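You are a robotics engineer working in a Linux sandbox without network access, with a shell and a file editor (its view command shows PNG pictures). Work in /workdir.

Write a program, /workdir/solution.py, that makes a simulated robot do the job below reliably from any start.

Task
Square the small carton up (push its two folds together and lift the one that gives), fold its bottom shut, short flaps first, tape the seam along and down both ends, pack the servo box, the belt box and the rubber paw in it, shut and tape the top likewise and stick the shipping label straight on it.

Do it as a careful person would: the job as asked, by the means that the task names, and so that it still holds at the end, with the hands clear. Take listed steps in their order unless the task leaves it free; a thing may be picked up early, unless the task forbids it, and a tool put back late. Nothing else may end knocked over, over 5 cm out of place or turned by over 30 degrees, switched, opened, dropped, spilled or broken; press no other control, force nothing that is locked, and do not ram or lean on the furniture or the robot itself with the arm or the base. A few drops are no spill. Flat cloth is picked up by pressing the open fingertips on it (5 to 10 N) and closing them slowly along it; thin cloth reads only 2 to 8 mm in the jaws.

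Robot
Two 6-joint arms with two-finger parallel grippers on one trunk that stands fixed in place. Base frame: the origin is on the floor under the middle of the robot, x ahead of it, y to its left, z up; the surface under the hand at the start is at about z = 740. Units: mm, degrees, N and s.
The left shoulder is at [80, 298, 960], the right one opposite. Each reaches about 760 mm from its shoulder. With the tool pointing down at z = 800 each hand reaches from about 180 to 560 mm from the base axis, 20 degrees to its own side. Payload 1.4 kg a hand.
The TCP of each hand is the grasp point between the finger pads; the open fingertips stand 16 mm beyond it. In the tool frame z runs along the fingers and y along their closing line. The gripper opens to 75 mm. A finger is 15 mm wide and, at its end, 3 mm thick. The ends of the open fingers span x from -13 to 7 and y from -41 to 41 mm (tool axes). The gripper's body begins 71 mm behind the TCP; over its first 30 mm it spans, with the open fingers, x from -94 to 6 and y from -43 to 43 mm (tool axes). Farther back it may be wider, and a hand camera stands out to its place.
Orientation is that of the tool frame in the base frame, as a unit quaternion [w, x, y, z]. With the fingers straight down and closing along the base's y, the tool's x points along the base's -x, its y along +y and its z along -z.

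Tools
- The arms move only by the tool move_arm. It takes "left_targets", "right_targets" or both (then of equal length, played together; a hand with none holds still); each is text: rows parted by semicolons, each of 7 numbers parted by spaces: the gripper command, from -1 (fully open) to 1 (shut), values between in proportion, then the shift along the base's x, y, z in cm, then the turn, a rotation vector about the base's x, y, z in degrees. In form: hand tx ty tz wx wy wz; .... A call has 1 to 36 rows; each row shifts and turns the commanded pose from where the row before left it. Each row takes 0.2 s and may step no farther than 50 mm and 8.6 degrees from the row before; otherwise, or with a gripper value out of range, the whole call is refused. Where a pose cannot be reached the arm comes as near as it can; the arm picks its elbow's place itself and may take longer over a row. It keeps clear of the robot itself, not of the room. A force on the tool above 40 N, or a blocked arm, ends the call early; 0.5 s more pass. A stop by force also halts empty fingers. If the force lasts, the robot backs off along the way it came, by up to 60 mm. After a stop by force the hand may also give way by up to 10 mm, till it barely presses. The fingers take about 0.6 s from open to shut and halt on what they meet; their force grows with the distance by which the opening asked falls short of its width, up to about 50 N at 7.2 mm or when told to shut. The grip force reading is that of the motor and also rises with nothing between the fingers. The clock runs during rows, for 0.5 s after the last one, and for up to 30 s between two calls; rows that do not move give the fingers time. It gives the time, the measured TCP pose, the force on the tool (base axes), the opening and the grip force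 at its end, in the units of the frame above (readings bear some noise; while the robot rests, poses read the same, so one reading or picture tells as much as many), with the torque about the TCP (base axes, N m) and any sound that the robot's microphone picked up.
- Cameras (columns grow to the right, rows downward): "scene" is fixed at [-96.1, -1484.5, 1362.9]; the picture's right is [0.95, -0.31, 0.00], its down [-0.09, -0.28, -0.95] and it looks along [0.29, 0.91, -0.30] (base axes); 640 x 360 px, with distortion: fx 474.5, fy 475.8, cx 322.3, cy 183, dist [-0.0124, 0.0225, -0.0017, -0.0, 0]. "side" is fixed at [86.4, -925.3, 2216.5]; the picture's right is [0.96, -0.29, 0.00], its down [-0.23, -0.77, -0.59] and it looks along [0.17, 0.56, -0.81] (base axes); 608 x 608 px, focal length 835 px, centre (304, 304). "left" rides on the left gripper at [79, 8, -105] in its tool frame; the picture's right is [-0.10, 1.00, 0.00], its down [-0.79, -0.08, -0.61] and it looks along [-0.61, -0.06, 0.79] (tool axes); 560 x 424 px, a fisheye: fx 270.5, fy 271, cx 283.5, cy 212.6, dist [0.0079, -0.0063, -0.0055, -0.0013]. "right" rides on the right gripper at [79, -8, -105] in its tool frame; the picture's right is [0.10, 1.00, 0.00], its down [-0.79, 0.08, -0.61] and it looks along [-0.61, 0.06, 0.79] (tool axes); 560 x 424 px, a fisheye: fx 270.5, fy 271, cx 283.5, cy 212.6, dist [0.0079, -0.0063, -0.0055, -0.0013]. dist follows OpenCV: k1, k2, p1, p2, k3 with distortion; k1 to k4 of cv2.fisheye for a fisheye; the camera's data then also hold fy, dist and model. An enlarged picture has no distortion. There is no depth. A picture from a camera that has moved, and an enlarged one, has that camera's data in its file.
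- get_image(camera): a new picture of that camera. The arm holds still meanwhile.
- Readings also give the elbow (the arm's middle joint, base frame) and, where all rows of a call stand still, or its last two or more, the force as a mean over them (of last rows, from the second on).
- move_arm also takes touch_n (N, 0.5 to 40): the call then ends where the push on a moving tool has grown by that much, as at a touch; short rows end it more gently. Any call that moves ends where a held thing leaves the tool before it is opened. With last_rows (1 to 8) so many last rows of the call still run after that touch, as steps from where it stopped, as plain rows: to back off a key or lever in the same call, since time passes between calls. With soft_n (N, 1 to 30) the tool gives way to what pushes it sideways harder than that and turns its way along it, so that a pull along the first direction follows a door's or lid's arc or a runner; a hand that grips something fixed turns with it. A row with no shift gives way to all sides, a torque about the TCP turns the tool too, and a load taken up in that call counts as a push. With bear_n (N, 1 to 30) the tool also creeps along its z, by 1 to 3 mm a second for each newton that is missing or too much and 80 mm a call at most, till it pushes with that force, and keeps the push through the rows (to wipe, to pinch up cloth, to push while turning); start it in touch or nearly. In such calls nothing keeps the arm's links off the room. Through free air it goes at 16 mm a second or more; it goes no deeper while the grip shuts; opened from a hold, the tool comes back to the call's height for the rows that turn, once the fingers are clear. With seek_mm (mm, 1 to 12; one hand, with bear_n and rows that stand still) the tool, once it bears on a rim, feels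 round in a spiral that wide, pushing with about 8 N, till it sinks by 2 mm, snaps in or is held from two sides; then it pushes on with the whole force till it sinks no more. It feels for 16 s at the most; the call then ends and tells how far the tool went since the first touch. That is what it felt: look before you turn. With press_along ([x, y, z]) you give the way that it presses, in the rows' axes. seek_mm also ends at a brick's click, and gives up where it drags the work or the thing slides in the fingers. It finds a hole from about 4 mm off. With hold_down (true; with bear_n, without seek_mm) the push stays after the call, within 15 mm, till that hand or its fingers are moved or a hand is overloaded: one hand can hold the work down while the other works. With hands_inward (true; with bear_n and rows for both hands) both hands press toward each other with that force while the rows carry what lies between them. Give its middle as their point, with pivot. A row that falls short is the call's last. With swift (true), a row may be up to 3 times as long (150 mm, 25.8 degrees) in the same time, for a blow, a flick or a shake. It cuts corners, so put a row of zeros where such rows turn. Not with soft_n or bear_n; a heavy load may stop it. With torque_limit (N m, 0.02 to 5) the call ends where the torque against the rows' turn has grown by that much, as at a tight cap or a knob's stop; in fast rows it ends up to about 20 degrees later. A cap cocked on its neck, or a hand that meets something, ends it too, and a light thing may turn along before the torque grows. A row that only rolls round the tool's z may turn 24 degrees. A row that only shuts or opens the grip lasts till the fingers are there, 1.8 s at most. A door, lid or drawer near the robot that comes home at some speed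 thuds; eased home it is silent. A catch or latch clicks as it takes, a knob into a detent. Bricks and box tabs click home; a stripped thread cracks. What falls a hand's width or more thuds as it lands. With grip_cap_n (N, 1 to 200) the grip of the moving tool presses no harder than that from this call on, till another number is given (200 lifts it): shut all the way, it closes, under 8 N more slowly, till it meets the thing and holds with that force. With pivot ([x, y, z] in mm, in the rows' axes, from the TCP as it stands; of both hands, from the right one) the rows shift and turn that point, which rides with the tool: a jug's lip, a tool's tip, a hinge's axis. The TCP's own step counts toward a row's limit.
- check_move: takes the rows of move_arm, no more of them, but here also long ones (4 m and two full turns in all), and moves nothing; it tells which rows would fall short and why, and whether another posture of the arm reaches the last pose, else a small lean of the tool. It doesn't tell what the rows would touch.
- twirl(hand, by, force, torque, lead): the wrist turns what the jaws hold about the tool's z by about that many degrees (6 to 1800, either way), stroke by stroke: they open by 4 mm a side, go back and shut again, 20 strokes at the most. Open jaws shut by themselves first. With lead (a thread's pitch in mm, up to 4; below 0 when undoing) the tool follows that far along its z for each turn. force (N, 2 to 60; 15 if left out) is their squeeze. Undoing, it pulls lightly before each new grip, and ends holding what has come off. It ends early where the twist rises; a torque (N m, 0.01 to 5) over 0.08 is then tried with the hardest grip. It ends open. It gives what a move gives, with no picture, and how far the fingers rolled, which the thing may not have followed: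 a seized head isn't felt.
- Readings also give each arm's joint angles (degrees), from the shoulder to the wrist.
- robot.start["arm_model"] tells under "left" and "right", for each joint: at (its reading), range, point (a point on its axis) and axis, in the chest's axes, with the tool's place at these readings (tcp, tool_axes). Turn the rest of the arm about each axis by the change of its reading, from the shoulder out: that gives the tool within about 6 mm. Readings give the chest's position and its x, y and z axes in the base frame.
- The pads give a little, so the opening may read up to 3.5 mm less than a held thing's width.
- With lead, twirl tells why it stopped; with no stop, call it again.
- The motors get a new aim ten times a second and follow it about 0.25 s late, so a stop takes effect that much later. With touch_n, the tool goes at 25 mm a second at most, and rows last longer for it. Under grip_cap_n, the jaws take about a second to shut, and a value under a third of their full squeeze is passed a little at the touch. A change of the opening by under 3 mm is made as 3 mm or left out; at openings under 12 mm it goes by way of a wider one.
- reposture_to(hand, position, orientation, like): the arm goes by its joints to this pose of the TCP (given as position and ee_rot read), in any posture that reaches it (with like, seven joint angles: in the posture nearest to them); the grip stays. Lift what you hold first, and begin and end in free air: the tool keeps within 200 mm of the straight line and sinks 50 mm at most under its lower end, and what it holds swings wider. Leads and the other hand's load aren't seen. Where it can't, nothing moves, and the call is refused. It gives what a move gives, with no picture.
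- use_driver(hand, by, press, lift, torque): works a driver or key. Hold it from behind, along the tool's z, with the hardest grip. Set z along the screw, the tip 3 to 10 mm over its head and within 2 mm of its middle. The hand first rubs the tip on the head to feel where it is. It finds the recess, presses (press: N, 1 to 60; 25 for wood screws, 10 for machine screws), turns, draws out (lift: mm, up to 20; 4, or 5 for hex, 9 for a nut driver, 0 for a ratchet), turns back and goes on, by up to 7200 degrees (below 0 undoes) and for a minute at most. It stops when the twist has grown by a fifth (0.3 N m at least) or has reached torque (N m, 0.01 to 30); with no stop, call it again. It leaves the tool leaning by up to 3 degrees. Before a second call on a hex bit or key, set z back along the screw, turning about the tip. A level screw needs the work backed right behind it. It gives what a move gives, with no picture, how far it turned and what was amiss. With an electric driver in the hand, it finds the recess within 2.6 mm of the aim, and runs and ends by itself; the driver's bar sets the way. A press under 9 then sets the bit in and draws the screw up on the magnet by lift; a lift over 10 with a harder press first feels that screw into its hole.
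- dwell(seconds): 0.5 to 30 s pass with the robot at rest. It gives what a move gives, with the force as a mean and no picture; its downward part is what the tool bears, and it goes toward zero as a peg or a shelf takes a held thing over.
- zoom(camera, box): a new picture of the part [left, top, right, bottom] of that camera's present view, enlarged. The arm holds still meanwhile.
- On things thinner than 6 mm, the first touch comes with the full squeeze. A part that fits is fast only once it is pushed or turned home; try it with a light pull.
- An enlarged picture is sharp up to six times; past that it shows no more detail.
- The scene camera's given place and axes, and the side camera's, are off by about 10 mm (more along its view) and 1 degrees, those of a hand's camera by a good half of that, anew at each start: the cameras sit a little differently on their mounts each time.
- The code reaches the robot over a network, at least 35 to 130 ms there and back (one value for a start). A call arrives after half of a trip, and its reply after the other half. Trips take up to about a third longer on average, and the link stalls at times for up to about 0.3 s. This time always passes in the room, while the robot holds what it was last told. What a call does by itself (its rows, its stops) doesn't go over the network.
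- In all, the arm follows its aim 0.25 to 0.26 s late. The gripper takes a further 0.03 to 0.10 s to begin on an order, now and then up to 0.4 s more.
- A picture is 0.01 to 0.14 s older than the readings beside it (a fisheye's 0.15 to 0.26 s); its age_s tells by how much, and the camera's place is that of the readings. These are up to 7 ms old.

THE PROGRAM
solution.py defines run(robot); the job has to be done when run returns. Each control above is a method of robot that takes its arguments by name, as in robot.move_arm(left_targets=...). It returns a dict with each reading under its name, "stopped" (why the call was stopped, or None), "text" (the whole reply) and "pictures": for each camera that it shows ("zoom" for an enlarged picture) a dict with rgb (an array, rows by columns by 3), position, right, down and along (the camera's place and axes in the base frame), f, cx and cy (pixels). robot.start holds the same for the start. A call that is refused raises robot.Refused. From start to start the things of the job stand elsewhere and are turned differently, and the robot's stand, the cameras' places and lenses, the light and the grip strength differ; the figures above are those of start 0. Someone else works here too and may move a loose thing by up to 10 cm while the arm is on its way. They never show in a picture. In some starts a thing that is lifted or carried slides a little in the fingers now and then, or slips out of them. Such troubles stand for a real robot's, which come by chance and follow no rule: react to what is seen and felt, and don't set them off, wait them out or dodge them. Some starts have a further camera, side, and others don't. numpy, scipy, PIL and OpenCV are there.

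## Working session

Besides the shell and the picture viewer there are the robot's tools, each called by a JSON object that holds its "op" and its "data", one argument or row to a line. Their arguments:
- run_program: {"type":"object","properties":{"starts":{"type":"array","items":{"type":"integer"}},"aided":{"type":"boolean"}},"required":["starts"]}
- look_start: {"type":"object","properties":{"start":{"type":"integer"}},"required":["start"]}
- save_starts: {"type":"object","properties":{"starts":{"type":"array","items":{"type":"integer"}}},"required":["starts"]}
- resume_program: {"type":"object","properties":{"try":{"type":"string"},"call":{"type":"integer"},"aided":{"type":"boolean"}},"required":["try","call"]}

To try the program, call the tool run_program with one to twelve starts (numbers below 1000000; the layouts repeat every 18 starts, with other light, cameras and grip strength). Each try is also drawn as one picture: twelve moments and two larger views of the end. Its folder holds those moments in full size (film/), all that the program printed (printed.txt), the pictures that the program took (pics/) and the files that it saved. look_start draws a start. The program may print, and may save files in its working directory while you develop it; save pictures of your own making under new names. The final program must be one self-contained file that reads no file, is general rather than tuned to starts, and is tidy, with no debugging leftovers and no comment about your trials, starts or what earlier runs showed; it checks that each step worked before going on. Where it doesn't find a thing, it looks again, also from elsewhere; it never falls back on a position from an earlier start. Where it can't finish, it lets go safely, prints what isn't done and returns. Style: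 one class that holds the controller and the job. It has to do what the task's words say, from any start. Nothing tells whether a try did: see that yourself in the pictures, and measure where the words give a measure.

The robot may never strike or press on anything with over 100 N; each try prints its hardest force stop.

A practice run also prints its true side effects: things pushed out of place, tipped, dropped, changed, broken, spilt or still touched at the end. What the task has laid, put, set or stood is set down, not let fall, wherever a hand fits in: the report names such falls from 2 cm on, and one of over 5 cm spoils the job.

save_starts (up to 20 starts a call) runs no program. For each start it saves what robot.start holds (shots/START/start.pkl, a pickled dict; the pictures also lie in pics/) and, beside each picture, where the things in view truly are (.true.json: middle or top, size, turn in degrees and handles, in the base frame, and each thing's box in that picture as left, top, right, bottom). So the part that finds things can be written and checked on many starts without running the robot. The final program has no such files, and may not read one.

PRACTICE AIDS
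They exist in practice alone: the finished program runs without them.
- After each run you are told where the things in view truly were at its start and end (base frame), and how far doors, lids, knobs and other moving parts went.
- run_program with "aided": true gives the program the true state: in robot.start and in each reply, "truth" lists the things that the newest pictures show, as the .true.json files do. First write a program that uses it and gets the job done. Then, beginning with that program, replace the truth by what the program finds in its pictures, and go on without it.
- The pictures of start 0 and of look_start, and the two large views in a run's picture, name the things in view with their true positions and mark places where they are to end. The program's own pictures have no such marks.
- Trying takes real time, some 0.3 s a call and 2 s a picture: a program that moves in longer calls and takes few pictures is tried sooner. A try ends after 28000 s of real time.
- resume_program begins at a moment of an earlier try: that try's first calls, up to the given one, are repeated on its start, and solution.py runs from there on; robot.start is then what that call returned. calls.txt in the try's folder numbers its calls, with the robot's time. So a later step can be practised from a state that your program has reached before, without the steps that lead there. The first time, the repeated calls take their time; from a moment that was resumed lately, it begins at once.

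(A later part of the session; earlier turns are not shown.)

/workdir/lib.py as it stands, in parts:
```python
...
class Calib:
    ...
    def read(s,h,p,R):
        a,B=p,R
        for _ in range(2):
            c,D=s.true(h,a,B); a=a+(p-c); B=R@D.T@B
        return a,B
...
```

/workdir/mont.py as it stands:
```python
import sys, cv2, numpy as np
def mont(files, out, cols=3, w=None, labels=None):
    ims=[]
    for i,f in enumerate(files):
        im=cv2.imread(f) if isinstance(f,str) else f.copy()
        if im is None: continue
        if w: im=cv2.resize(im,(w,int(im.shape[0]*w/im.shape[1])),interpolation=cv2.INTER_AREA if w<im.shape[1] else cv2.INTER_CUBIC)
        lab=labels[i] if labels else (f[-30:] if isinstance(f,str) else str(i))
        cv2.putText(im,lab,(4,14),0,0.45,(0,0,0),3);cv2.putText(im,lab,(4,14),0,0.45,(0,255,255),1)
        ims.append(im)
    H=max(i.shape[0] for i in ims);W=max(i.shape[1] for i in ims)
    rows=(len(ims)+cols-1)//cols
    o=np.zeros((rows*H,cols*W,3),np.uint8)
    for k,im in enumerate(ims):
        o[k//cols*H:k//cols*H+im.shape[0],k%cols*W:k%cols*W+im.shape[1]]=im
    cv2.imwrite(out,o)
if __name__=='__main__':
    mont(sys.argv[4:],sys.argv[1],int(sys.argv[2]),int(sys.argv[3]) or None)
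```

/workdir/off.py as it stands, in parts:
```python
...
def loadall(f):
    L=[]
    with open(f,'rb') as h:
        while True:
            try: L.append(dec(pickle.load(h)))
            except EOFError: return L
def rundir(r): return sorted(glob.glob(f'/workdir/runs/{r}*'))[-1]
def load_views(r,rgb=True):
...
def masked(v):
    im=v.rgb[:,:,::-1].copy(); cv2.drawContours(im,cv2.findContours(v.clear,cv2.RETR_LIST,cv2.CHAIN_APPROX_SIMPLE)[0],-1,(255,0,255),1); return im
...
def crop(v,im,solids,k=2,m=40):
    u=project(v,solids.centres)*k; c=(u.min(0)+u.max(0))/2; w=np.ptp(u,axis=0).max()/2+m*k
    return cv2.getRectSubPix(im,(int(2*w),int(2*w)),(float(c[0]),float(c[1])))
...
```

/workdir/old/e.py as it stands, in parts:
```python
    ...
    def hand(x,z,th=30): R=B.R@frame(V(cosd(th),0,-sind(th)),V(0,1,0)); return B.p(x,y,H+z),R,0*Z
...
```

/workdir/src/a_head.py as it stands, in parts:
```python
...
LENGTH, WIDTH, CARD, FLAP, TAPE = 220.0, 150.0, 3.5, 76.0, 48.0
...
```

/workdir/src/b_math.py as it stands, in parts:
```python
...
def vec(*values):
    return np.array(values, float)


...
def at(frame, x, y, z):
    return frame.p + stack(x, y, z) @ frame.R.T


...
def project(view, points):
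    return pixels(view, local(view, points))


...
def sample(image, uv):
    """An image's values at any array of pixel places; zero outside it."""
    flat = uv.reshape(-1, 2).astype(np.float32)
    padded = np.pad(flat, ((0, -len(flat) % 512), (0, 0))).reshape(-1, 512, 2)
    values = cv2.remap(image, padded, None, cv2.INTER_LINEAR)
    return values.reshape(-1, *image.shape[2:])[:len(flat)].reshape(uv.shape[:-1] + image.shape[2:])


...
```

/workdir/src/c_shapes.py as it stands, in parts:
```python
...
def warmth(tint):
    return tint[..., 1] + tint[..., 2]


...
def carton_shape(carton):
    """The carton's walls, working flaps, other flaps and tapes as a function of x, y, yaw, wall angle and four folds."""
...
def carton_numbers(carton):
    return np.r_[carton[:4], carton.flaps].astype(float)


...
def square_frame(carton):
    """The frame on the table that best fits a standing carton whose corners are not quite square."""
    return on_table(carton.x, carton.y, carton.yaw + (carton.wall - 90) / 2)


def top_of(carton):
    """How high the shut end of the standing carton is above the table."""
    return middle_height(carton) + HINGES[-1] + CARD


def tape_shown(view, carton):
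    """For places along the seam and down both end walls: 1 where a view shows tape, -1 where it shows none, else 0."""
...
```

```bash
cd /workdir; for s in 19 21 29 30; do echo "#### $s"; grep bench runs/068_start$s/notes.txt; sed -n '/== 8/,$p' runs/068_start$s/notes.txt | grep -v '^  File\|^    \|^Trace' | cut -c1-150 | head -24; done
```

```text
#### 19
bench [ 440. -100.] gun [ 483.6 -441.2    3. ] carton 483 -161 -97
== 8 tape the bottom call 283 t 612.0 cpu 66
295   carton 0.35 guess 437 -103 -39 87 90 90 90 90 fit 438 -102 -39 88 91 92 91 91 true 442 -107 -39 87 99 99 90 90 z 864 3.5s
297   gun True 405 -598 30 ([402.0, -598.0, 769.0], 29.0, 0)
306   in hand [-0.1 -0.   2.3] [ 0.  -1.8  0. ] False
355   carton 0.30 guess 438 -102 -39 88 90 90 90 90 fit 435 -98 -38 87 90 90 90 90 true 441 -103 -39 87 99 99 90 90 z 864 0.7s
359   carton 0.31 guess 435 -98 -38 87 90 90 90 90 fit 438 -99 -38 87 90 90 90 90 true 441 -103 -39 87 99 99 90 90 z 864 0.8s
363   carton 0.29 guess 438 -99 -38 87 90 90 90 90 fit 436 -98 -39 87 90 90 90 90 true 441 -103 -39 87 99 99 90 90 z 864 0.7s
367   carton 0.31 guess 436 -98 -39 87 90 90 90 90 fit 435 -96 -39 88 93 91 57 99 true 441 -103 -39 87 99 99 90 90 z 864 7.5s
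367   tape seen False
376   carton 0.31 guess 435 -96 -39 88 90 90 90 90 fit 443 -95 -39 89 90 88 86 75 true 447 -98 -39 87 99 99 90 90 z 864 6.1s
378   gun True 408 -599 29 ([406.0, -599.0, 769.0], 28.0, 0)
388   in hand [1.6 0.  0.2] [0.  0.7 0. ] False
438   carton 0.29 guess 443 -95 -39 89 90 90 90 90 fit 442 -93 -39 88 90 90 90 90 true 447 -97 -39 87 99 99 90 90 z 864 0.5s
442   carton 0.29 guess 442 -93 -39 88 90 90 90 90 fit 443 -93 -39 87 90 90 90 90 true 447 -97 -39 87 99 99 90 90 z 864 0.7s
446   carton 0.30 guess 443 -93 -39 87 90 90 90 90 fit 443 -92 -39 88 90 90 90 90 true 447 -97 -39 87 99 99 90 90 z 864 0.8s
450   carton 0.32 guess 443 -92 -39 88 90 90 90 90 fit 442 -91 -39 87 91 90 55 92 true 447 -97 -39 87 99 99 90 90 z 864 7.9s
450   tape seen False
462   carton 0.30 guess 442 -91 -39 87 90 90 90 90 fit 451 -89 -40 89 91 91 91 75 true 455 -93 -40 87 99 99 90 90 z 864 3.2s
464   gun True 408 -601 28 ([406.0, -601.0, 769.0], 28.0, 0)
473   in hand [ 0.9  0.  -0.2] [ 0.  -0.8  0. ] False
523   carton 0.30 guess 451 -89 -40 89 90 90 90 90 fit 449 -87 -40 89 90 90 90 90 true 454 -89 -40 88 99 98 90 90 z 864 0.5s
528   carton 0.29 guess 449 -87 -40 89 90 90 90 90 fit 450 -86 -41 88 90 90 90 90 true 454 -89 -40 88 99 98 90 90 z 864 0.9s
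532   carton 0.31 guess 450 -86 -41 88 90 90 90 90 fit 451 -86 -40 88 90 90 90 90 true 454 -89 -40 88 99 98 90 90 z 864 0.7s
536   carton 0.31 guess 451 -86 -40 88 90 90 90 90 fit 448 -85 -40 88 88 90 56 94 true 454 -89 -40 88 99 98 90 90 z 864 6.5s
#### 21
bench [425. -70.] gun [ 518.  -444.3    3.9] carton 496 -97 -100
== 8 tape the bottom call 319 t 688.7 cpu 84
331   carton 0.35 guess 420 -77 -34 87 90 90 90 90 fit 418 -79 -35 88 -16 89 91 91 true 429 -77 -34 87 99 98 90 90 z 864 5.4s
333   gun True 396 -572 35 ([404.0, -567.0, 769.0], 35.0, 0)
344   in hand [ 2.4  0.  -1.2] [ 0.  -1.3  0. ] False
394   carton 0.35 guess 418 -79 -35 88 90 90 90 90 fit 418 -76 -34 87 90 90 90 90 true 429 -75 -34 87 99 98 90 90 z 864 0.5s
398   carton 0.32 guess 418 -76 -34 87 90 90 90 90 fit 419 -75 -34 88 90 90 90 90 true 429 -75 -34 87 99 98 90 90 z 864 0.7s
402   carton 0.31 guess 419 -75 -34 88 90 90 90 90 fit 419 -74 -35 88 90 90 90 90 true 429 -75 -34 87 99 98 90 90 z 864 0.7s
406   carton 0.28 guess 419 -74 -35 88 90 90 90 90 fit 419 -74 -34 87 90 91 89 75 true 429 -75 -34 87 99 98 90 90 z 864 8.6s
406   tape seen False
418   carton 0.31 guess 419 -74 -34 87 90 90 90 90 fit 427 -75 -35 89 87 93 70 77 true 437 -73 -34 87 99 98 90 90 z 864 3.3s
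420   gun True 397 -570 35 ([404.0, -566.0, 769.0], 35.0, 0)
431   in hand [ 1.1 -0.   0.4] [ 0. -1.  0.] False
483   carton 0.33 guess 427 -75 -35 89 90 90 90 90 fit 434 -70 -32 88 90 90 90 90 true 444 -70 -31 88 99 98 90 90 z 864 0.6s
RuntimeError: the right camera finds no place to look from

485 s8 wall 88 b 99 98 90 90 t 0 0 0 1 [402.0, -134.0, 864.0] -31.0 90
485   TROUBLE the right camera finds no place to look from ['see_tape', 'see_carton', 'face']
end call 487 t 1010.0 cpu 109
#### 29
bench [ 425. -100.] gun [ 438.1 -459.1   -1.8] carton 398 -192 -117
== 8 tape the bottom call 263 t 594.9 cpu 64
273   carton 0.39 guess 403 -106 -43 87 90 90 90 90 fit 402 -104 -43 87 89 89 92 92 true 415 -96 -41 87 99 99 91 90 z 864 3.2s
275   gun True 323 -601 15 ([345.0, -590.0, 769.0], 16.0, 0)
283   in hand [ 0.8 -0.  -2.3] [ 0. -2.  0.] False
333   carton 0.35 guess 402 -104 -43 87 90 90 90 90 fit 400 -100 -42 87 90 90 90 90 true 414 -92 -41 87 99 99 90 90 z 864 0.6s
337   carton 0.36 guess 400 -100 -42 87 90 90 90 90 fit 401 -101 -42 88 90 90 90 90 true 414 -92 -41 87 99 99 90 90 z 864 0.7s
341   carton 0.37 guess 401 -101 -42 88 90 90 90 90 fit 399 -100 -42 88 90 90 90 90 true 414 -92 -41 87 99 99 90 90 z 864 0.7s
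345   carton 0.30 guess 399 -100 -42 88 90 90 90 90 fit 401 -100 -42 88 89 91 89 74 true 414 -92 -41 87 99 99 90 90 z 864 7.2s
345   tape seen False
355   carton 0.38 guess 401 -100 -42 88 90 90 90 90 fit 416 -95 -44 88 90 92 67 76 true 429 -87 -42 87 99 99 90 90 z 864 5.5s
357   gun True 331 -602 15 ([353.0, -590.0, 769.0], 16.0, 0)
365   in hand [ 1.5  0.  -3.8] [ 0.  -3.4  0. ] False
415   carton 0.36 guess 416 -95 -44 88 90 90 90 90 fit 414 -88 -42 88 90 90 90 90 true 429 -79 -41 88 99 98 90 90 z 864 0.7s
419   carton 0.35 guess 414 -88 -42 88 90 90 90 90 fit 415 -88 -42 88 90 90 90 90 true 429 -79 -41 88 99 98 90 90 z 864 0.8s
423   carton 0.35 guess 415 -88 -42 88 90 90 90 90 fit 414 -89 -42 88 90 90 90 90 true 429 -79 -41 88 99 98 90 90 z 864 0.7s
427   carton 0.32 guess 414 -89 -42 88 90 90 90 90 fit 415 -88 -42 87 95 88 93 89 true 429 -79 -41 88 99 98 90 90 z 864 4.4s
427   tape seen False
437   carton 0.40 guess 415 -88 -42 87 90 90 90 90 fit 424 -85 -43 89 92 87 68 76 true 438 -78 -42 88 99 98 90 90 z 864 5.8s
439   gun True 333 -604 14 ([355.0, -592.0, 769.0], 15.0, 0)
448   in hand [ 2.9  0.  -1.5] [ 0.  -0.4  0. ] False
499   carton 0.36 guess 424 -85 -43 89 90 90 90 90 fit 422 -81 -43 88 90 90 90 90 true 437 -73 -42 88 99 98 90 90 z 864 0.5s
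503   carton 0.35 guess 422 -81 -43 88 90 90 90 90 fit 422 -81 -43 88 90 90 90 90 true 437 -73 -42 88 99 98 90 90 z 864 0.7s
507   carton 0.35 guess 422 -81 -43 88 90 90 90 90 fit 423 -83 -43 87 90 90 90 90 true 437 -73 -42 88 99 98 90 90 z 864 0.6s
511   carton 0.31 guess 423 -83 -43 87 90 90 90 90 fit 423 -81 -43 87 93 90 90 87 true 437 -73 -42 88 99 98 90 90 z 864 4.1s
#### 30
bench [425. -70.] gun [ 513.  -433.5  -12.2] carton 497 -142 -90
== 8 tape the bottom call 281 t 651.2 cpu 110
292   carton 0.31 guess 424 -72 -39 88 90 90 90 90 fit 424 -73 -38 87 90 88 90 92 true 434 -78 -39 87 99 98 90 90 z 864 2.7s
294   gun True 396 -589 30 ([392.0, -587.0, 769.0], 29.0, 0)
305   in hand [ 2.4  0.  -4.9] [ 0.  -2.3  0. ] False
355   carton 0.32 guess 424 -73 -38 87 90 90 90 90 fit 426 -66 -38 87 90 90 90 90 true 435 -73 -38 87 99 97 90 90 z 864 0.5s
360   carton 0.28 guess 426 -66 -38 87 90 90 90 90 fit 425 -68 -38 87 90 90 90 90 true 435 -73 -38 87 99 97 90 90 z 864 0.7s
364   carton 0.21 guess 425 -68 -38 87 90 90 90 90 fit 424 -67 -40 90 90 90 90 90 true 435 -73 -38 87 99 97 90 90 z 864 11.8s
368   carton 0.25 guess 424 -67 -40 90 90 90 90 90 fit 423 -69 -40 90 86 88 63 93 true 435 -73 -38 87 99 97 90 90 z 864 6.8s
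368   tape seen False
380   carton 0.34 guess 423 -69 -40 90 90 90 90 90 fit 435 -65 -39 87 92 90 87 76 true 447 -71 -39 87 99 97 90 90 z 864 6.5s
382   gun True 398 -587 29 ([394.0, -585.0, 769.0], 28.0, 0)
390   in hand [ 0.5  0.  -5. ] [ 0.  -2.4  0. ] False
440   carton 0.30 guess 435 -65 -39 87 90 90 90 90 fit 435 -60 -38 87 90 90 90 90 true 444 -68 -39 88 99 97 90 90 z 864 0.7s
445   carton 0.25 guess 435 -60 -38 87 90 90 90 90 fit 433 -62 -40 89 90 90 90 90 true 444 -68 -39 88 99 97 90 90 z 864 0.8s
449   carton 0.25 guess 433 -62 -40 89 90 90 90 90 fit 432 -62 -40 89 90 90 90 90 true 444 -68 -39 88 99 97 90 90 z 864 0.7s
453   carton 0.24 guess 432 -62 -40 89 90 90 90 90 fit 432 -63 -40 90 90 91 59 96 true 444 -68 -39 88 99 97 90 90 z 864 6.4s
453   tape seen False
465   carton 0.34 guess 432 -63 -40 90 90 90 90 90 fit 444 -59 -39 85 89 92 88 76 true 455 -62 -39 88 99 97 90 90 z 864 5.3s
467   gun True 398 -585 29 ([395.0, -583.0, 769.0], 28.0, 0)
475   in hand [ 2.   0.  -6.2] [ 0.  -2.5  0. ] False
507   TROUBLE the tape does not take hold ['once', 'run_tape', 'stick']
521   carton 0.25 guess 444 -59 -39 85 90 90 90 90 fit 537 -10 8 87 90 90 90 90 true 544 -16 7 88 99 97 90 90 z 864 5.4s
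526   carton 0.24 guess 537 -10 8 87 90 90 90 90 fit 536 -14 7 87 90 90 90 90 true 544 -16 7 88 99 97 90 90 z 864 0.7s
530   carton 0.24 guess 536 -14 7 87 90 90 90 90 fit 536 -15 7 88 90 90 90 90 true 544 -16 7 88 99 97 90 90 z 864 0.6s
```

```bash
cd /workdir; cat > t14.py <<'EOF'
"""tape_shown on recorded fits: RUN:N ..."""
exec(open('off.py').read())
ims=[]
for a in sys.argv[1:]:
    r,*ns=a.split(':'); V={v.n:v for v in load_views(r)}
    for f in loadall(rundir(r)+'/fits.pk'):
        if str(f['views'][-1]) in ns:
            c=f['after']; S=carton_shape(c)(carton_numbers(c))
            for n in f['views']:
                v=V[n]; print(r,n,v.hand[0],tape_shown(v,c).astype(int))
                frame,end=square_frame(c),LENGTH/2+CARD; run=np.r_[-end-30,-end-15,np.linspace(-100,100,9),end+15,end+30][:,None]
                pts=at(frame,np.clip(run,-end,end),vec(-42,-8,8,42),top_of(c)-np.maximum(np.abs(run)-end,0)); uv=project(v,pts); print('     ',(100*warmth(sample(v.tint,uv))@vec(-.5,.5,.5,-.5)).astype(int))
                im=cv2.resize(masked(v),None,fx=2,fy=2,interpolation=cv2.INTER_CUBIC)
                for u in uv.reshape(-1,2): cv2.circle(im,tuple((u*2).astype(int).tolist()),2,(0,255,0),-1)
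                ims.append(cv2.resize(crop(v,im,S),(450,450)))
while len(ims)%4: ims.append(0*ims[0])
cv2.imwrite('v/a.png',np.vstack([np.hstack(ims[i:i+4]) for i in range(0,len(ims),4)]))
EOF
python3 t14.py 068_start19:355:359 068_start21:394 068_start29:333 068_start30:355:360
```

```text
068_start19 354 l [1 1 1 1 1 1 1 1 1 0 0 0 0]
      [63 66 49 55 57 58 57 57 56 56 25 63 55]
068_start19 355 r [0 0 1 1 1 1 1 1 1 1 1 0 0]
      [  2  66  86  63  65  67  67  66  66  64  60  10 -19]
068_start19 358 l [1 1 1 1 1 1 1 1 0 0 0 0 0]
      [63 60 51 55 57 57 58 56 54 61 13 77 59]
068_start19 359 r [0 0 1 1 1 1 1 1 1 1 1 0 0]
      [ 30  67  66  64  66  66  64  62  61  57  50  21 -20]
068_start21 393 l [1 1 1 1 1 1 1 0 0 0 0 0 0]
      [70 73 29 30 29 29 28 25 36 50 41 45 46]
068_start21 394 r [0 0 1 1 1 1 1 1 1 1 1 0 0]
      [ 10  66  64  67  67  67  67  66  64  66  67  12 -27]
068_start29 332 l [1 1 1 1 1 1 1 1 0 0 0 0 0]
      [65 65 30 32 31 30 27 25 22 21 39 40 21]
068_start29 333 r [0 0 1 1 1 1 1 1 1 1 1 0 0]
      [34 68 84 70 70 71 70 69 65 63 60 22 18]
068_start30 354 l [1 1 1 1 1 1 0 0 0 0 0 0 0]
      [75 72 23 22 23 21 18 48 50 49 52 48 49]
068_start30 355 r [0 0 1 1 1 1 1 1 1 1 1 0 0]
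      [ 26  67  67  69  70  69  69  69  65  66  65  28 -26]
068_start30 359 l [1 1 1 1 1 1 0 0 0 0 0 0 0]
      [72 75 22 23 22 21 19 52 49 37 31 20 21]
068_start30 360 r [0 0 0 0 1 1 1 1 1 1 1 0 0]
      [ -9   8  20  68  70  68  68  66  65  61  61  31 -17]
```

View /workdir/v/a.png

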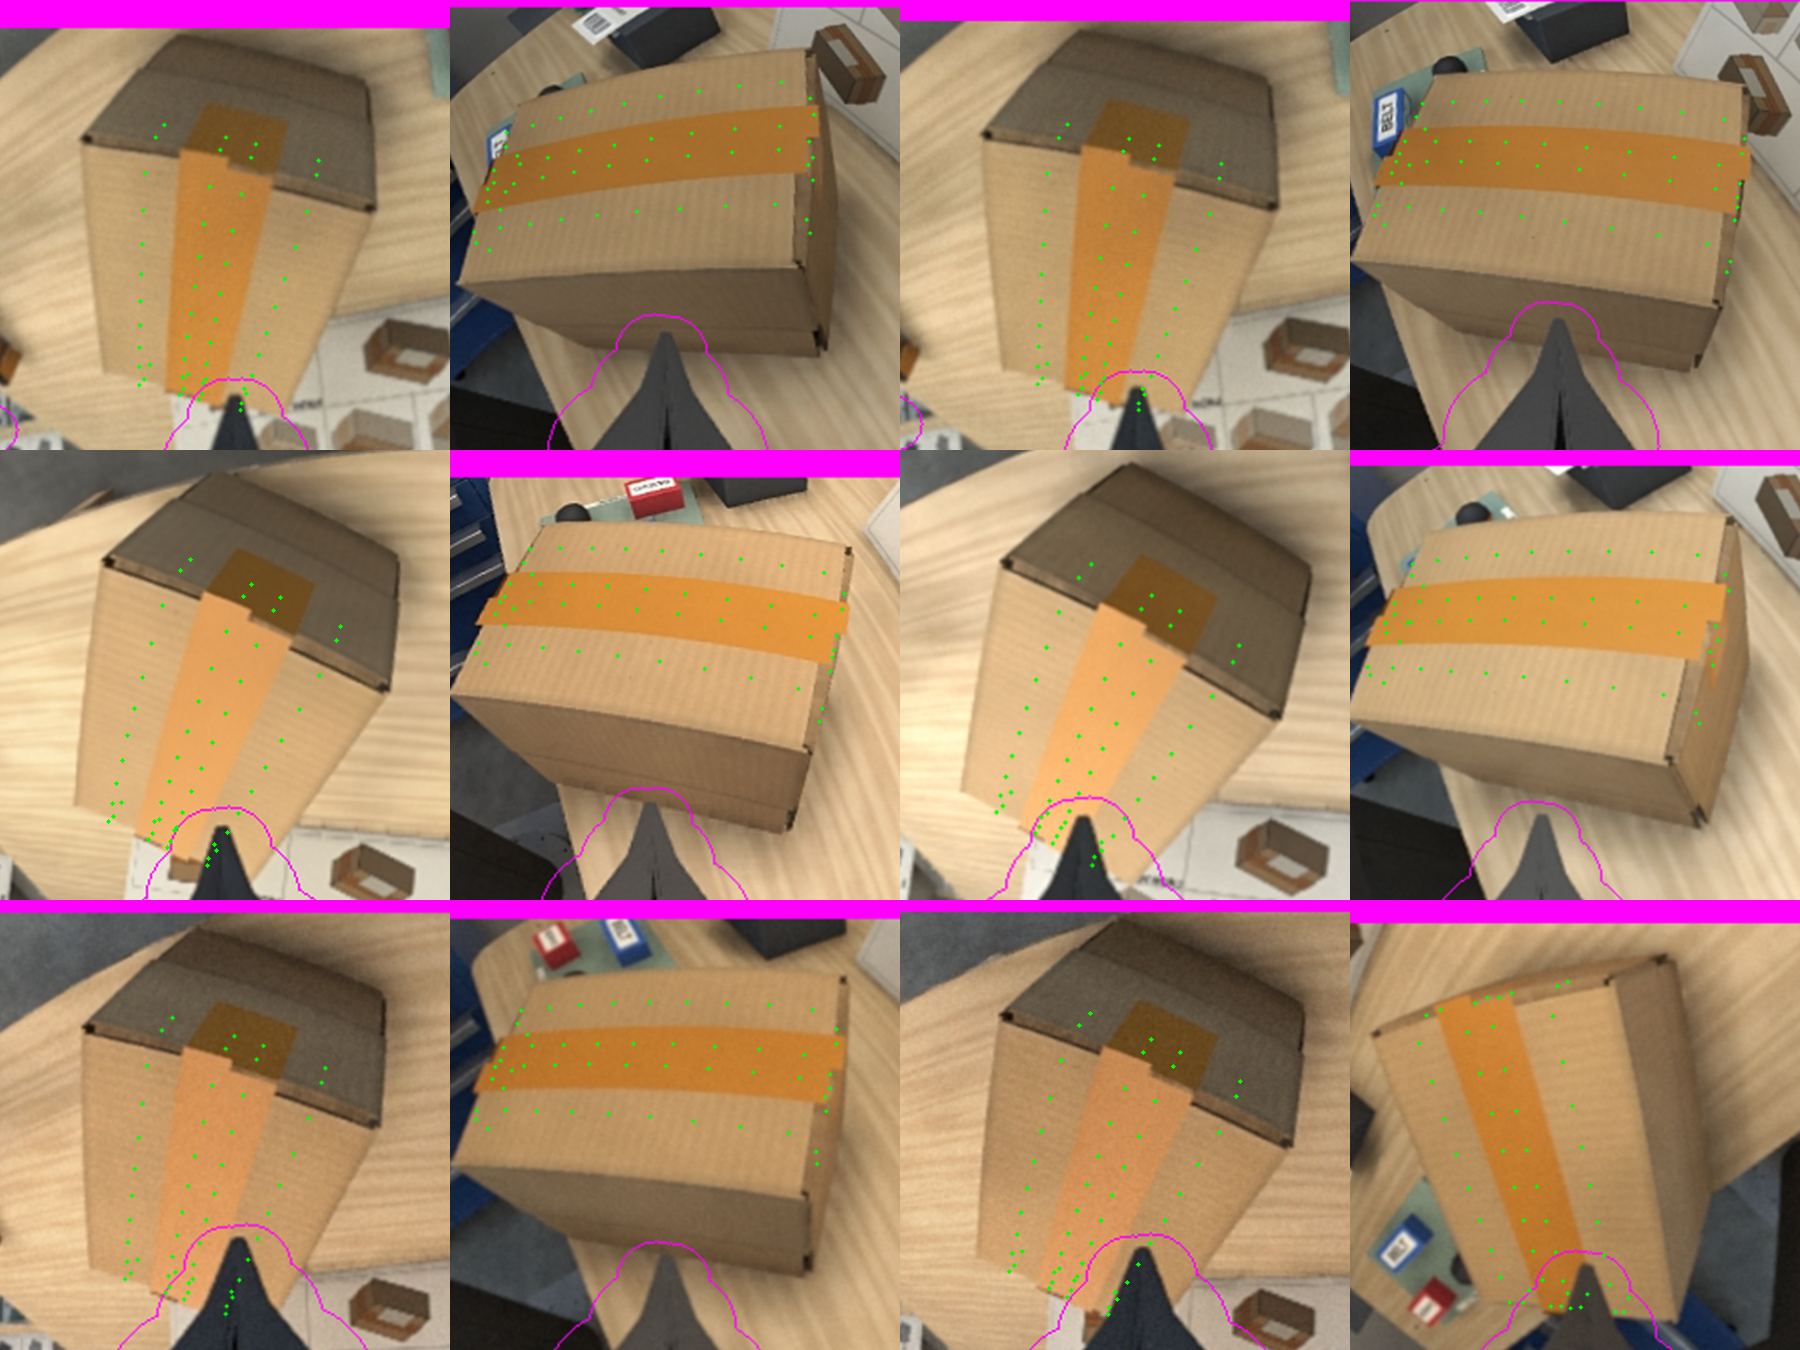

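```bash
cd /workdir; grep -h "drag_sheet" runs/068_start22/moves.txt | cut -c1-200 | head -14; grep -h "drag_sheet" runs/068_start20/moves.txt | cut -c1-200| head -14; python3 t1.py 068_start20 068_start22 068_start29 068_start28 068_start19 068_start26 2>&1 | cut -c1-300
```

```text
64 drag_sheet | l at 519 43 774 miss -1 3 -8 lag -1 2 -6 1 0 0 F -0 -1 2 w 74.5 | r at 490 -152 772 miss -3 0 -6 lag -2 0 -5 -0 0 -0 F 1 -0 2 w 75.0 
65 drag_sheet | l at 517 46 765 miss 1 -0 1 lag -0 2 -6 1 0 0 F -5 2 -0 w 74.5 | r at 488 -152 767 miss -1 0 -1 lag -3 0 -6 -0 0 -0 F -1 0 2 w 75.0 
67 drag_sheet | l at 438 -21 751 miss -3 0 -3 lag -0 2 -6 1 0 0 F -3 8 8 w 74.3 | r at 474 -220 753 miss -9 2 -5 lag -3 0 -6 -0 0 -0 F -2 2 6 w 75.0 
75 drag_sheet | l at 467 -15 772 miss -1 1 -6 lag -1 1 -5 0 0 0 F 2 -2 1 w 75.0 | r at 467 -215 770 miss -1 1 -4 lag -1 1 -3 -0 0 -0 F -1 -0 2 w 75.0 
76 drag_sheet | l at 467 -14 767 miss -1 -0 -1 lag -1 1 -5 1 1 0 F -1 1 1 w 75.0 | r at 464 -215 765 miss 2 1 1 lag 1 1 -2 -1 0 -0 F 1 -0 0 w 75.0 
77 drag_sheet | l at 461 -14 752 miss -11 -6 -4 lag -1 1 -5 1 1 0 F -6 4 6 w 74.8 | r at 459 -221 754 miss -9 1 -6 lag 1 1 -2 -1 0 -0 F -6 -2 6 w 74.8 
85 drag_sheet | l at 468 -19 772 miss -3 1 -6 lag -2 0 -5 1 0 0 F 1 -2 2 w 74.5 | r at 467 -219 770 miss -2 1 -4 lag -1 0 -3 -0 0 -0 F 0 0 2 w 75.0 
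86 drag_sheet | l at 466 -18 766 miss -1 -1 -0 lag -3 -0 -5 1 0 0 F -4 3 1 w 74.5 | r at 465 -219 765 miss 0 1 1 lag -1 1 -3 -0 0 -0 F 0 -1 2 w 75.0 
87 drag_sheet | l at 460 -14 752 miss -9 -6 -4 lag -3 -0 -5 1 0 0 F -6 4 7 w 74.3 | r at 456 -222 754 miss -6 2 -6 lag -1 1 -3 -0 0 -0 F -5 -2 8 w 74.8 
95 drag_sheet | l at 465 -23 772 miss -2 2 -6 lag -2 1 -5 1 0 0 F 0 -0 2 w 75.0 | r at 466 -222 769 miss -2 0 -3 lag -2 0 -2 -0 0 -0 F 1 1 0 w 74.8 
96 drag_sheet | l at 464 -21 767 miss -1 0 -1 lag -3 1 -5 1 0 0 F -0 -0 0 w 75.0 | r at 463 -222 766 miss -0 1 -0 lag -2 1 -3 -0 0 -0 F 0 0 1 w 74.8 
97 drag_sheet | l at 461 -15 752 miss -10 -5 -4 lag -3 1 -5 1 0 0 F -4 3 6 w 75.0 | r at 459 -222 754 miss -9 2 -6 lag -2 1 -3 -0 0 -0 F -6 -2 9 w 74.5 
105 drag_sheet | l at 467 -24 774 miss -3 3 -8 lag -2 3 -6 0 0 0 F -2 1 2 w 75.0 | r at 468 -222 768 miss -4 1 -2 lag -3 1 -2 -0 0 -0 F -1 -1 2 w 75.0 
106 drag_sheet | l at 464 -21 765 miss 0 -0 1 lag -2 2 -5 1 0 0 F -1 2 1 w 75.0 | r at 467 -222 766 miss -2 1 -0 lag -5 1 -2 -0 0 -0 F 0 -1 2 w 75.0 
64 drag_sheet | l at 481 -1 773 miss 0 4 -7 lag 0 3 -5 1 0 0 F 2 -2 2 w 74.9 | r at 386 -172 768 miss -2 -1 -2 lag -1 -0 -1 -1 0 -0 F 0 1 1 w 74.9 
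65 drag_sheet | l at 480 3 765 miss 1 -0 1 lag 1 3 -4 1 0 0 F -5 3 0 w 74.9 | r at 383 -174 765 miss 2 2 1 lag 0 1 -1 -1 0 0 F -3 -3 1 w 74.9 
67 drag_sheet | l at 352 -103 752 miss -3 3 -4 lag 1 3 -4 1 0 0 F -0 4 7 w 74.9 | r at 447 -275 752 miss -1 1 -4 lag 0 1 -1 -1 0 0 F -4 -1 6 w 74.9 
75 drag_sheet | l at 451 -88 772 miss -0 3 -6 lag -0 2 -5 0 0 -0 F 1 -2 1 w 74.9 | r at 370 -267 767 miss -3 -0 -1 lag -3 -0 -1 -0 0 0 F 0 -0 1 w 74.9 
76 drag_sheet | l at 450 -86 766 miss 0 1 -0 lag -0 3 -5 1 0 -0 F 1 -0 0 w 74.9 | r at 366 -267 766 miss 0 0 0 lag -2 0 -0 -1 0 0 F 1 -1 0 w 74.9 
78 drag_sheet | l at 401 -74 751 miss 2 4 -3 lag -0 3 -5 1 0 -0 F 2 -0 8 w 74.9 | r at 484 -251 752 miss 3 0 -4 lag -2 0 -0 -1 0 0 F -6 -2 7 w 74.9 
86 drag_sheet | l at 446 -71 773 miss -2 3 -7 lag -2 3 -6 0 0 -0 F -1 0 1 w 74.9 | r at 428 -265 768 miss -4 -1 -2 lag -3 -1 -1 -0 0 -0 F -0 -0 1 w 74.9 
87 drag_sheet | l at 444 -67 765 miss -0 -0 1 lag -2 3 -5 0 0 -1 F -2 2 2 w 74.9 | r at 426 -266 767 miss -2 -0 -1 lag -5 -1 -2 -1 0 -0 F 1 -1 0 w 74.9 
88 drag_sheet | l at 431 -60 750 miss 4 -0 -2 lag -2 3 -5 0 0 -1 F -0 0 9 w 74.9 | r at 433 -263 752 miss 22 3 -4 lag -5 -1 -2 -1 0 -0 F -9 -3 13 w 74.5 
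96 drag_sheet | l at 452 -66 772 miss -2 2 -6 lag -1 2 -5 0 0 0 F 1 -2 1 w 74.9 | r at 439 -264 770 miss -4 0 -4 lag -3 0 -3 -0 0 -0 F -1 0 2 w 74.9 
97 drag_sheet | l at 451 -65 766 miss 0 0 -0 lag -1 2 -5 0 0 0 F 1 -0 2 w 74.9 | r at 437 -264 766 miss -2 0 -0 lag -5 0 -3 -0 0 -0 F 1 -1 2 w 74.9 
98 drag_sheet | l at 437 -61 750 miss 0 1 -2 lag -1 2 -5 0 0 0 F 2 0 10 w 74.9 | r at 436 -262 752 miss 16 2 -4 lag -5 0 -3 -0 0 -0 F -9 -3 14 w 74.9 
106 drag_sheet | l at 453 -65 772 miss -2 1 -6 lag -2 1 -5 0 0 0 F 0 -0 1 w 74.5 | r at 442 -262 769 miss -6 -2 -3 lag -5 -1 -3 -0 0 -0 F 0 -0 3 w 74.9 
107 drag_sheet | l at 452 -65 767 miss -1 1 -1 lag -2 1 -5 1 0 0 F 2 -2 1 w 74.5 | r at 437 -264 766 miss -0 0 0 lag -5 -1 -2 -1 0 -0 F 2 -1 0 w 74.9 
068_start20 gun [ 473.5 -449.3   -1.6] [468.0, -455.0, 769.0] 0.0 carton [ 435.4  -83.2 -176.8] -179.0 bench [ 430. -115.] 175.45349 180.52643 flat [ 445. -160.  -78.] room 19.0 park [ 470. -600.   30.] t 5 0.1 0.2
068_start22 gun [ 525.7 -387.5    6.2] [544.0, -357.0, 769.0] 11.0 carton [504.5 -55.2 -95.4] -93.0 bench [430. -70.] 217.18996 135.1743 flat [ 450. -120.  -78.] room 10.0 park [ 430. -550.   35.] t 5 0.1 0.2
068_start29 gun [ 438.1 -459.    -1.9] [457.0, -441.0, 769.0] 2.0 carton [ 398.  -191.9 -116.7] -115.0 bench [ 425. -100.] 177.5 192.28601 flat [ 430. -165.  -78.] room 23.0 park [ 320. -600.   15.] t 5 0.1 0.2
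068_start28 gun [ 457.3 -444.4   14.3] [438.0, -453.0, 769.0] 16.0 carton [ 400.5 -141.2 -106.2] -109.0 bench [425. -75.] 177.5 224.81241 flat [ 430. -145.  -78.] room 25.0 park [ 350. -600.   25.] t 5 0.1 0.2
068_start19 gun [ 484.1 -440.7    3. ] [484.0, -436.0, 769.0] 6.0 carton [ 482.5 -161.4  -97. ] -97.0 bench [ 440. -100.] 175.45349 196.47864 flat [ 450. -155.  -78.] room 12.0 park [ 400. -600.   30.] t 5 0.1 0.2
068_start26 gun [ 483.5 -388.2  -19. ] [490.0, -393.0, 769.0] -18.0 carton [ 486.7  -69.8 -102. ] -103.0 bench [425. -70.] 247.42249 136.97856 flat [ 445. -115.  -78.] room 11.0 park [ 450. -530.   45.] t 5 0.1 0.2
```

View /workdir/v/a.png

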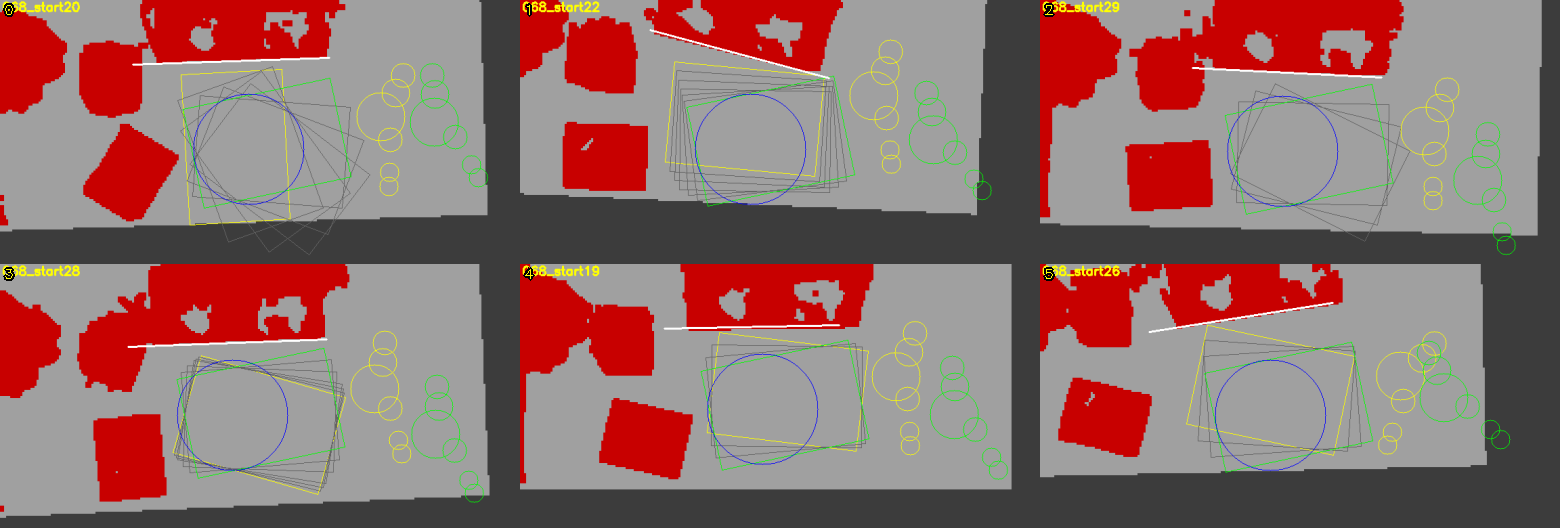

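```bash
cd /workdir; f() { sed -n "/== $2/,/== $3/p" runs/068_start$1/notes.txt | grep -v '^  File\|^    \|^Trace' | cut -c1-170 | head -$4; }; echo "## 26"; f 26 "5 " 99 24; echo "## 28"; f 28 "16" 99 24;  echo "## 25"; f 25 "18" 99 20; f 25 "12" 13 9; echo "## 31"; f 31 "13" 99 60
```

```text
## 26
== 5 turn the carton to shut its bottom call 130 t 319.8 cpu 48
143   carton 0.19 guess 425 -70 -33 79 4 2 3 1 fit 430 -74 -35 79 -0 4 4 2 true 450 -65 -45 87 0 1 0 0 z 864 17.0s
144 s5 wall 87 b 0 1 0 0 t 0 0 1 1 [393.0, -117.0, 864.0] -45.0 90
== 6 fold the short flaps of the bottom call 144 t 347.5 cpu 65
176   carton 0.21 guess 430 -74 -35 79 48 4 -5 -5 fit 514 0 -41 79 3 3 3 9 true 523 -6 -44 80 0 1 -46 -1 z 864 27.6s
196   carton 0.25 guess 514 0 -41 79 48 3 3 9 fit 508 -3 -42 82 44 5 -34 1 true 520 -9 -44 81 43 2 -46 -1 z 864 9.2s
222   carton 0.26 guess 508 -3 -42 82 44 48 -34 1 fit 503 1 -43 88 46 50 -37 2 true 514 -4 -44 87 43 50 -46 -2 z 864 3.2s
247   carton 0.26 guess 503 1 -43 88 98 98 -37 2 fit 502 3 -42 87 103 107 -44 2 true 511 -4 -44 87 103 104 -46 -1 z 864 3.3s
248 s6 wall 87 b 103 104 -46 -1 t 0 0 2 0 [455.0, -57.0, 864.0] -44.0 90
== 7 fold the long flaps of the bottom call 248 t 593.0 cpu 110
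264   carton 0.28 guess 425 -70 -40 87 103 107 -44 2 fit 420 -73 -39 89 101 108 -45 3 true 430 -76 -40 87 102 102 -46 -1 z 864 4.7s
285   carton 0.29 guess 420 -73 -39 89 101 108 -45 48 fit 386 -123 -34 88 99 103 -44 3 true 391 -127 -35 87 102 102 -46 2 z 864 17.0s
306   carton 0.28 guess 386 -123 -34 88 99 103 -44 48 fit 353 -178 -29 88 101 104 -46 -1 true 356 -180 -31 87 102 102 -46 2 z 864 6.0s
327   carton 0.21 guess 353 -178 -29 88 101 104 -46 48 fit 322 -237 -24 88 102 105 -52 -1 true 321 -236 -25 87 101 102 -46 2 z 864 28.6s
RuntimeError: 3 tries did not do it

328 s7 wall 87 b 101 102 -46 2 t 0 0 2 0 [285.0, -304.0, 864.0] -25.0 90
328   TROUBLE 3 tries did not do it ['work', 'fold_long_flaps', 'fold_pair']
end call 330 t 802.9 cpu 168
## 28
== 16 tape the top call 729 t 1485.3 cpu 152
740   carton 0.42 guess 418 -76 -48 93 90 90 90 90 fit 419 -77 -48 93 91 90 89 90 true 415 -94 -50 93 99 98 90 90 z 790 3.6s
742   gun False 355 -599 25 ([553.0, -609.0, 769.0], 108.0, 0)
744   gun False 355 -599 25 ([553.0, -609.0, 769.0], 108.0, 0)
746   gun False 355 -599 25 ([553.0, -609.0, 769.0], 108.0, 0)
748   gun True 582 -584 110 ([553.0, -609.0, 769.0], 108.0, 0)
748   TROUBLE the right hand cannot reach [ 611. -619.  872.] ['take_gun', 'travel', 'command']
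755   carton 0.30 guess 419 -77 -48 93 90 90 90 90 fit 378 -34 -48 93 90 90 90 90 true 377 -52 -50 93 99 98 53 53 z 790 0.7s
759   carton 0.29 guess 378 -34 -48 93 90 90 90 90 fit 378 -34 -48 93 90 90 90 90 true 377 -52 -50 93 99 98 53 53 z 790 0.6s
763   carton 0.29 guess 378 -34 -48 93 90 90 90 90 fit 378 -35 -48 92 90 90 90 90 true 377 -52 -50 93 99 98 53 53 z 790 0.7s
767   carton 0.38 guess 378 -35 -48 92 90 90 90 90 fit 377 -34 -48 92 92 90 55 54 true 377 -52 -50 93 99 98 53 53 z 790 8.6s
767   tape seen False
783   carton 0.31 guess 425 -75 -41 92 92 90 55 54 fit 426 -103 -51 92 91 98 56 50 true 422 -122 -53 93 99 98 53 50 z 790 4.5s
799   carton 0.31 guess 425 -75 -41 92 91 98 56 50 fit 432 -78 -44 93 88 100 56 47 true 429 -97 -46 93 99 98 53 51 z 790 3.4s
812   carton 0.37 guess 432 -78 -44 93 90 90 90 90 fit 456 -106 -44 93 92 87 90 90 true 456 -127 -46 93 99 98 90 90 z 790 3.6s
812   TROUBLE the right hand cannot reach [ 611. -619.  872.] ['take_gun', 'travel', 'command']
820   carton 0.28 guess 456 -106 -44 93 90 90 90 90 fit 452 -105 -47 93 90 90 90 90 true 447 -125 -49 93 99 97 53 53 z 790 0.5s
824   carton 0.27 guess 452 -105 -47 93 90 90 90 90 fit 453 -107 -47 92 90 90 90 90 true 447 -125 -49 93 99 97 53 53 z 790 0.5s
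828   carton 0.29 guess 453 -107 -47 92 90 90 90 90 fit 451 -105 -46 92 90 90 90 90 true 447 -125 -49 93 99 97 53 53 z 790 0.7s
832   carton 0.39 guess 451 -105 -46 92 90 90 90 90 fit 451 -104 -46 93 91 92 55 54 true 447 -125 -49 93 99 97 53 53 z 790 8.9s
832   tape seen False
839   TROUBLE a move ended early: stopped in row 2 (left hand): the arm was blocked (hand on something outside); the commanded pose is now the measured one ['turn', 'shif
847   carton 0.33 guess 425 -75 -41 93 91 92 55 54 fit 456 -108 -47 92 92 97 55 55 true 451 -128 -49 93 99 97 53 53 z 790 3.9s
863   carton 0.33 guess 425 -75 -41 92 92 97 55 55 fit 422 -74 -40 92 89 99 56 54 true 421 -91 -42 92 98 97 53 53 z 790 4.5s
## 25
== 18 stick the label on call 830 t 1730.1 cpu 154
832   spot label True 642 274 815 -28.0 (114, 76, 0) ([657.0, 262.0, 815.0], -120.0, 0)
834   spot label True 643 275 815 -28.5 (114, 76, 0) ([657.0, 262.0, 815.0], -120.0, 0)
845   TROUBLE the label is not in the jaws ['take_label']
852   carton 0.36 guess 424 -65 -46 92 90 90 90 90 fit 425 -65 -46 92 90 90 90 90 true 430 -75 -47 92 99 98 90 90 z 790 0.7s
854   spot label True 646 279 815 -28.5 (114, 76, 0) ([660.0, 265.0, 815.0], -121.0, 1)
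864   TROUBLE the label is not in the jaws ['take_label']
871   carton 0.36 guess 425 -65 -46 92 90 90 90 90 fit 426 -66 -46 93 90 90 90 90 true 430 -75 -47 92 99 98 90 90 z 790 0.6s
873   spot label True 647 279 815 -29.0 (114, 76, 0) ([660.0, 265.0, 815.0], -121.0, 0)
882   TROUBLE a move ended early: stopped in row 1 (left hand): the force on the tool passed its limit at 40 N (the readings are from after the stop); the commanded ['tak
889   carton 0.36 guess 426 -66 -46 93 90 90 90 90 fit 425 -66 -46 92 90 90 90 90 true 430 -75 -47 92 99 98 90 90 z 790 0.7s
891   spot label True 632 279 815 -34.5 (114, 76, 0) ([645.0, 265.0, 815.0], -126.0, 2)
RuntimeError: 3 tries did not do it

892 s18 wall 88 b 90 90 90 90 t 99 98 90 90 [484.0, -20.0, 790.0] -47.0 90
892   TROUBLE 3 tries did not do it ['work', 'stick_label']
end call 894 t 1861.2 cpu 158
== 12 pack the servo box, the belt box and the rubber paw call 523 t 1090.7 cpu 101
526   spot servo box False False ([396.0, 315.0, 764.0], -91.0, 0)
528   spot servo box False False ([396.0, 315.0, 764.0], -91.0, 0)
530   spot servo box False False ([396.0, 315.0, 764.0], -91.0, 0)
532   spot servo box False False ([396.0, 315.0, 764.0], -91.0, 0)
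534   spot servo box True 376 319 748 87.0 (62, 32, 44) ([396.0, 315.0, 764.0], -91.0, 0)
537   spot servo box True 384 322 748 -90.0 (62, 44, 32) ([396.0, 315.0, 764.0], -91.0, 0)
541   TROUBLE the servo box is not in the jaws ['put_in', 'take_item']
546   spot servo box True 381 322 748 -90.0 (62, 44, 32) ([395.0, 315.0, 764.0], -91.0, 0)
## 31
== 13 turn the carton to shut its top call 487 t 1013.1 cpu 102
499   carton 0.23 guess 425 -70 -40 91 0 1 2 -1 fit 432 -60 -43 94 3 -4 2 -0 true 446 -41 -39 93 1 1 1 1 z 790 4.4s
500 s13 wall 87 b 90 91 90 90 t 1 1 1 1 [492.0, 21.0, 790.0] -39.0 90
== 14 fold the short flaps of the top call 500 t 1038.3 cpu 107
529   carton 0.27 guess 432 -60 -43 94 48 -4 -5 -5 fit 426 -62 -48 93 49 -4 -6 -8 true 440 -44 -45 93 50 2 -7 -7 z 790 3.7s
547   carton 0.27 guess 426 -62 -48 93 49 48 -6 -8 fit 419 -60 -50 93 52 46 -6 -7 true 434 -42 -47 93 50 46 -7 -7 z 790 4.6s
572   carton 0.31 guess 419 -60 -50 93 98 98 -6 -7 fit 419 -57 -48 93 101 98 -6 -8 true 434 -39 -45 93 100 96 -6 -7 z 790 3.8s
573 s14 wall 87 b 90 90 90 90 t 100 96 -7 -6 [486.0, 18.0, 790.0] -45.0 90
== 15 fold the long flaps of the top call 573 t 1179.3 cpu 120
593   carton 0.30 guess 419 -57 -48 93 101 98 -6 48 fit 415 -55 -47 93 101 98 3 48 true 433 -39 -43 93 100 96 1 49 z 790 4.6s
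612   carton 0.37 guess 415 -55 -47 93 101 98 48 48 fit 417 -54 -46 93 101 98 52 48 true 432 -38 -43 93 100 96 50 49 z 790 5.1s
613 s15 wall 87 b 90 90 90 90 t 100 96 49 50 [482.0, 20.0, 790.0] -43.0 90
== 16 tape the top call 613 t 1257.8 cpu 130
623   carton 0.41 guess 417 -54 -46 93 90 90 90 90 fit 422 -60 -47 93 90 92 90 91 true 433 -38 -43 93 99 96 90 90 z 790 3.0s
625   gun True 357 -597 23 ([395.0, -573.0, 769.0], 26.0, 0)
635   in hand [ 0.5  0.  -0.8] [-0.   0.1  0. ] False
685   carton 0.37 guess 422 -60 -47 93 90 90 90 90 fit 417 -46 -46 92 90 90 90 90 true 432 -31 -42 93 99 96 90 90 z 790 0.7s
685   tape seen True
686 s16 wall 87 b 90 90 90 90 t 99 96 90 90 [481.0, 28.0, 790.0] -42.0 90
== 17 put the tape gun back call 686 t 1405.6 cpu 136
689   gun True 352 -595 21 ([396.0, -570.0, 769.0], 24.0, 0)
702   gun True 421 -470 10 ([456.0, -444.0, 769.0], 13.0, 0)
703 s17 wall 87 b 90 90 90 90 t 99 96 90 90 [481.0, 28.0, 790.0] -42.0 90
== 18 stick the label on call 703 t 1440.2 cpu 136
705   spot label True 562 192 815 23.0 (114, 76, 0) ([559.0, 215.0, 815.0], -64.0, 0)
707   spot label True 561 189 815 22.5 (114, 76, 0) ([559.0, 215.0, 815.0], -64.0, 0)
719   TROUBLE the label is not in the jaws ['take_label']
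726   carton 0.35 guess 417 -46 -46 92 90 90 90 90 fit 419 -46 -44 93 90 90 90 90 true 429 -30 -40 93 99 96 90 90 z 790 0.7s
728   spot label True 562 190 815 22.5 (114, 76, 0) ([559.0, 215.0, 815.0], -64.0, 0)
740   TROUBLE the label is not in the jaws ['take_label']
747   carton 0.36 guess 419 -46 -44 93 90 90 90 90 fit 420 -37 -41 93 90 90 90 90 true 430 -18 -37 93 99 96 90 90 z 790 0.6s
749   spot label True 564 190 815 22.5 (114, 76, 0) ([559.0, 215.0, 815.0], -64.0, 0)
755   TROUBLE a move ended early: stopped in row 1 (left hand): the arm was blocked (hand on something outside); the commanded pose is now the measured one ['take_label',
762   carton 0.32 guess 420 -37 -41 93 90 90 90 90 fit 519 -66 -37 94 90 90 90 90 true 530 -43 -34 93 99 96 90 90 z 790 6.2s
764   spot label True 562 190 815 22.5 (114, 76, 0) ([559.0, 215.0, 815.0], -64.0, 0)
RuntimeError: 3 tries did not do it

765 s18 wall 87 b 90 90 90 90 t 99 96 90 90 [570.0, 22.0, 790.0] -34.0 90
765   TROUBLE 3 tries did not do it ['work', 'stick_label']
end call 767 t 1544.7 cpu 146
```

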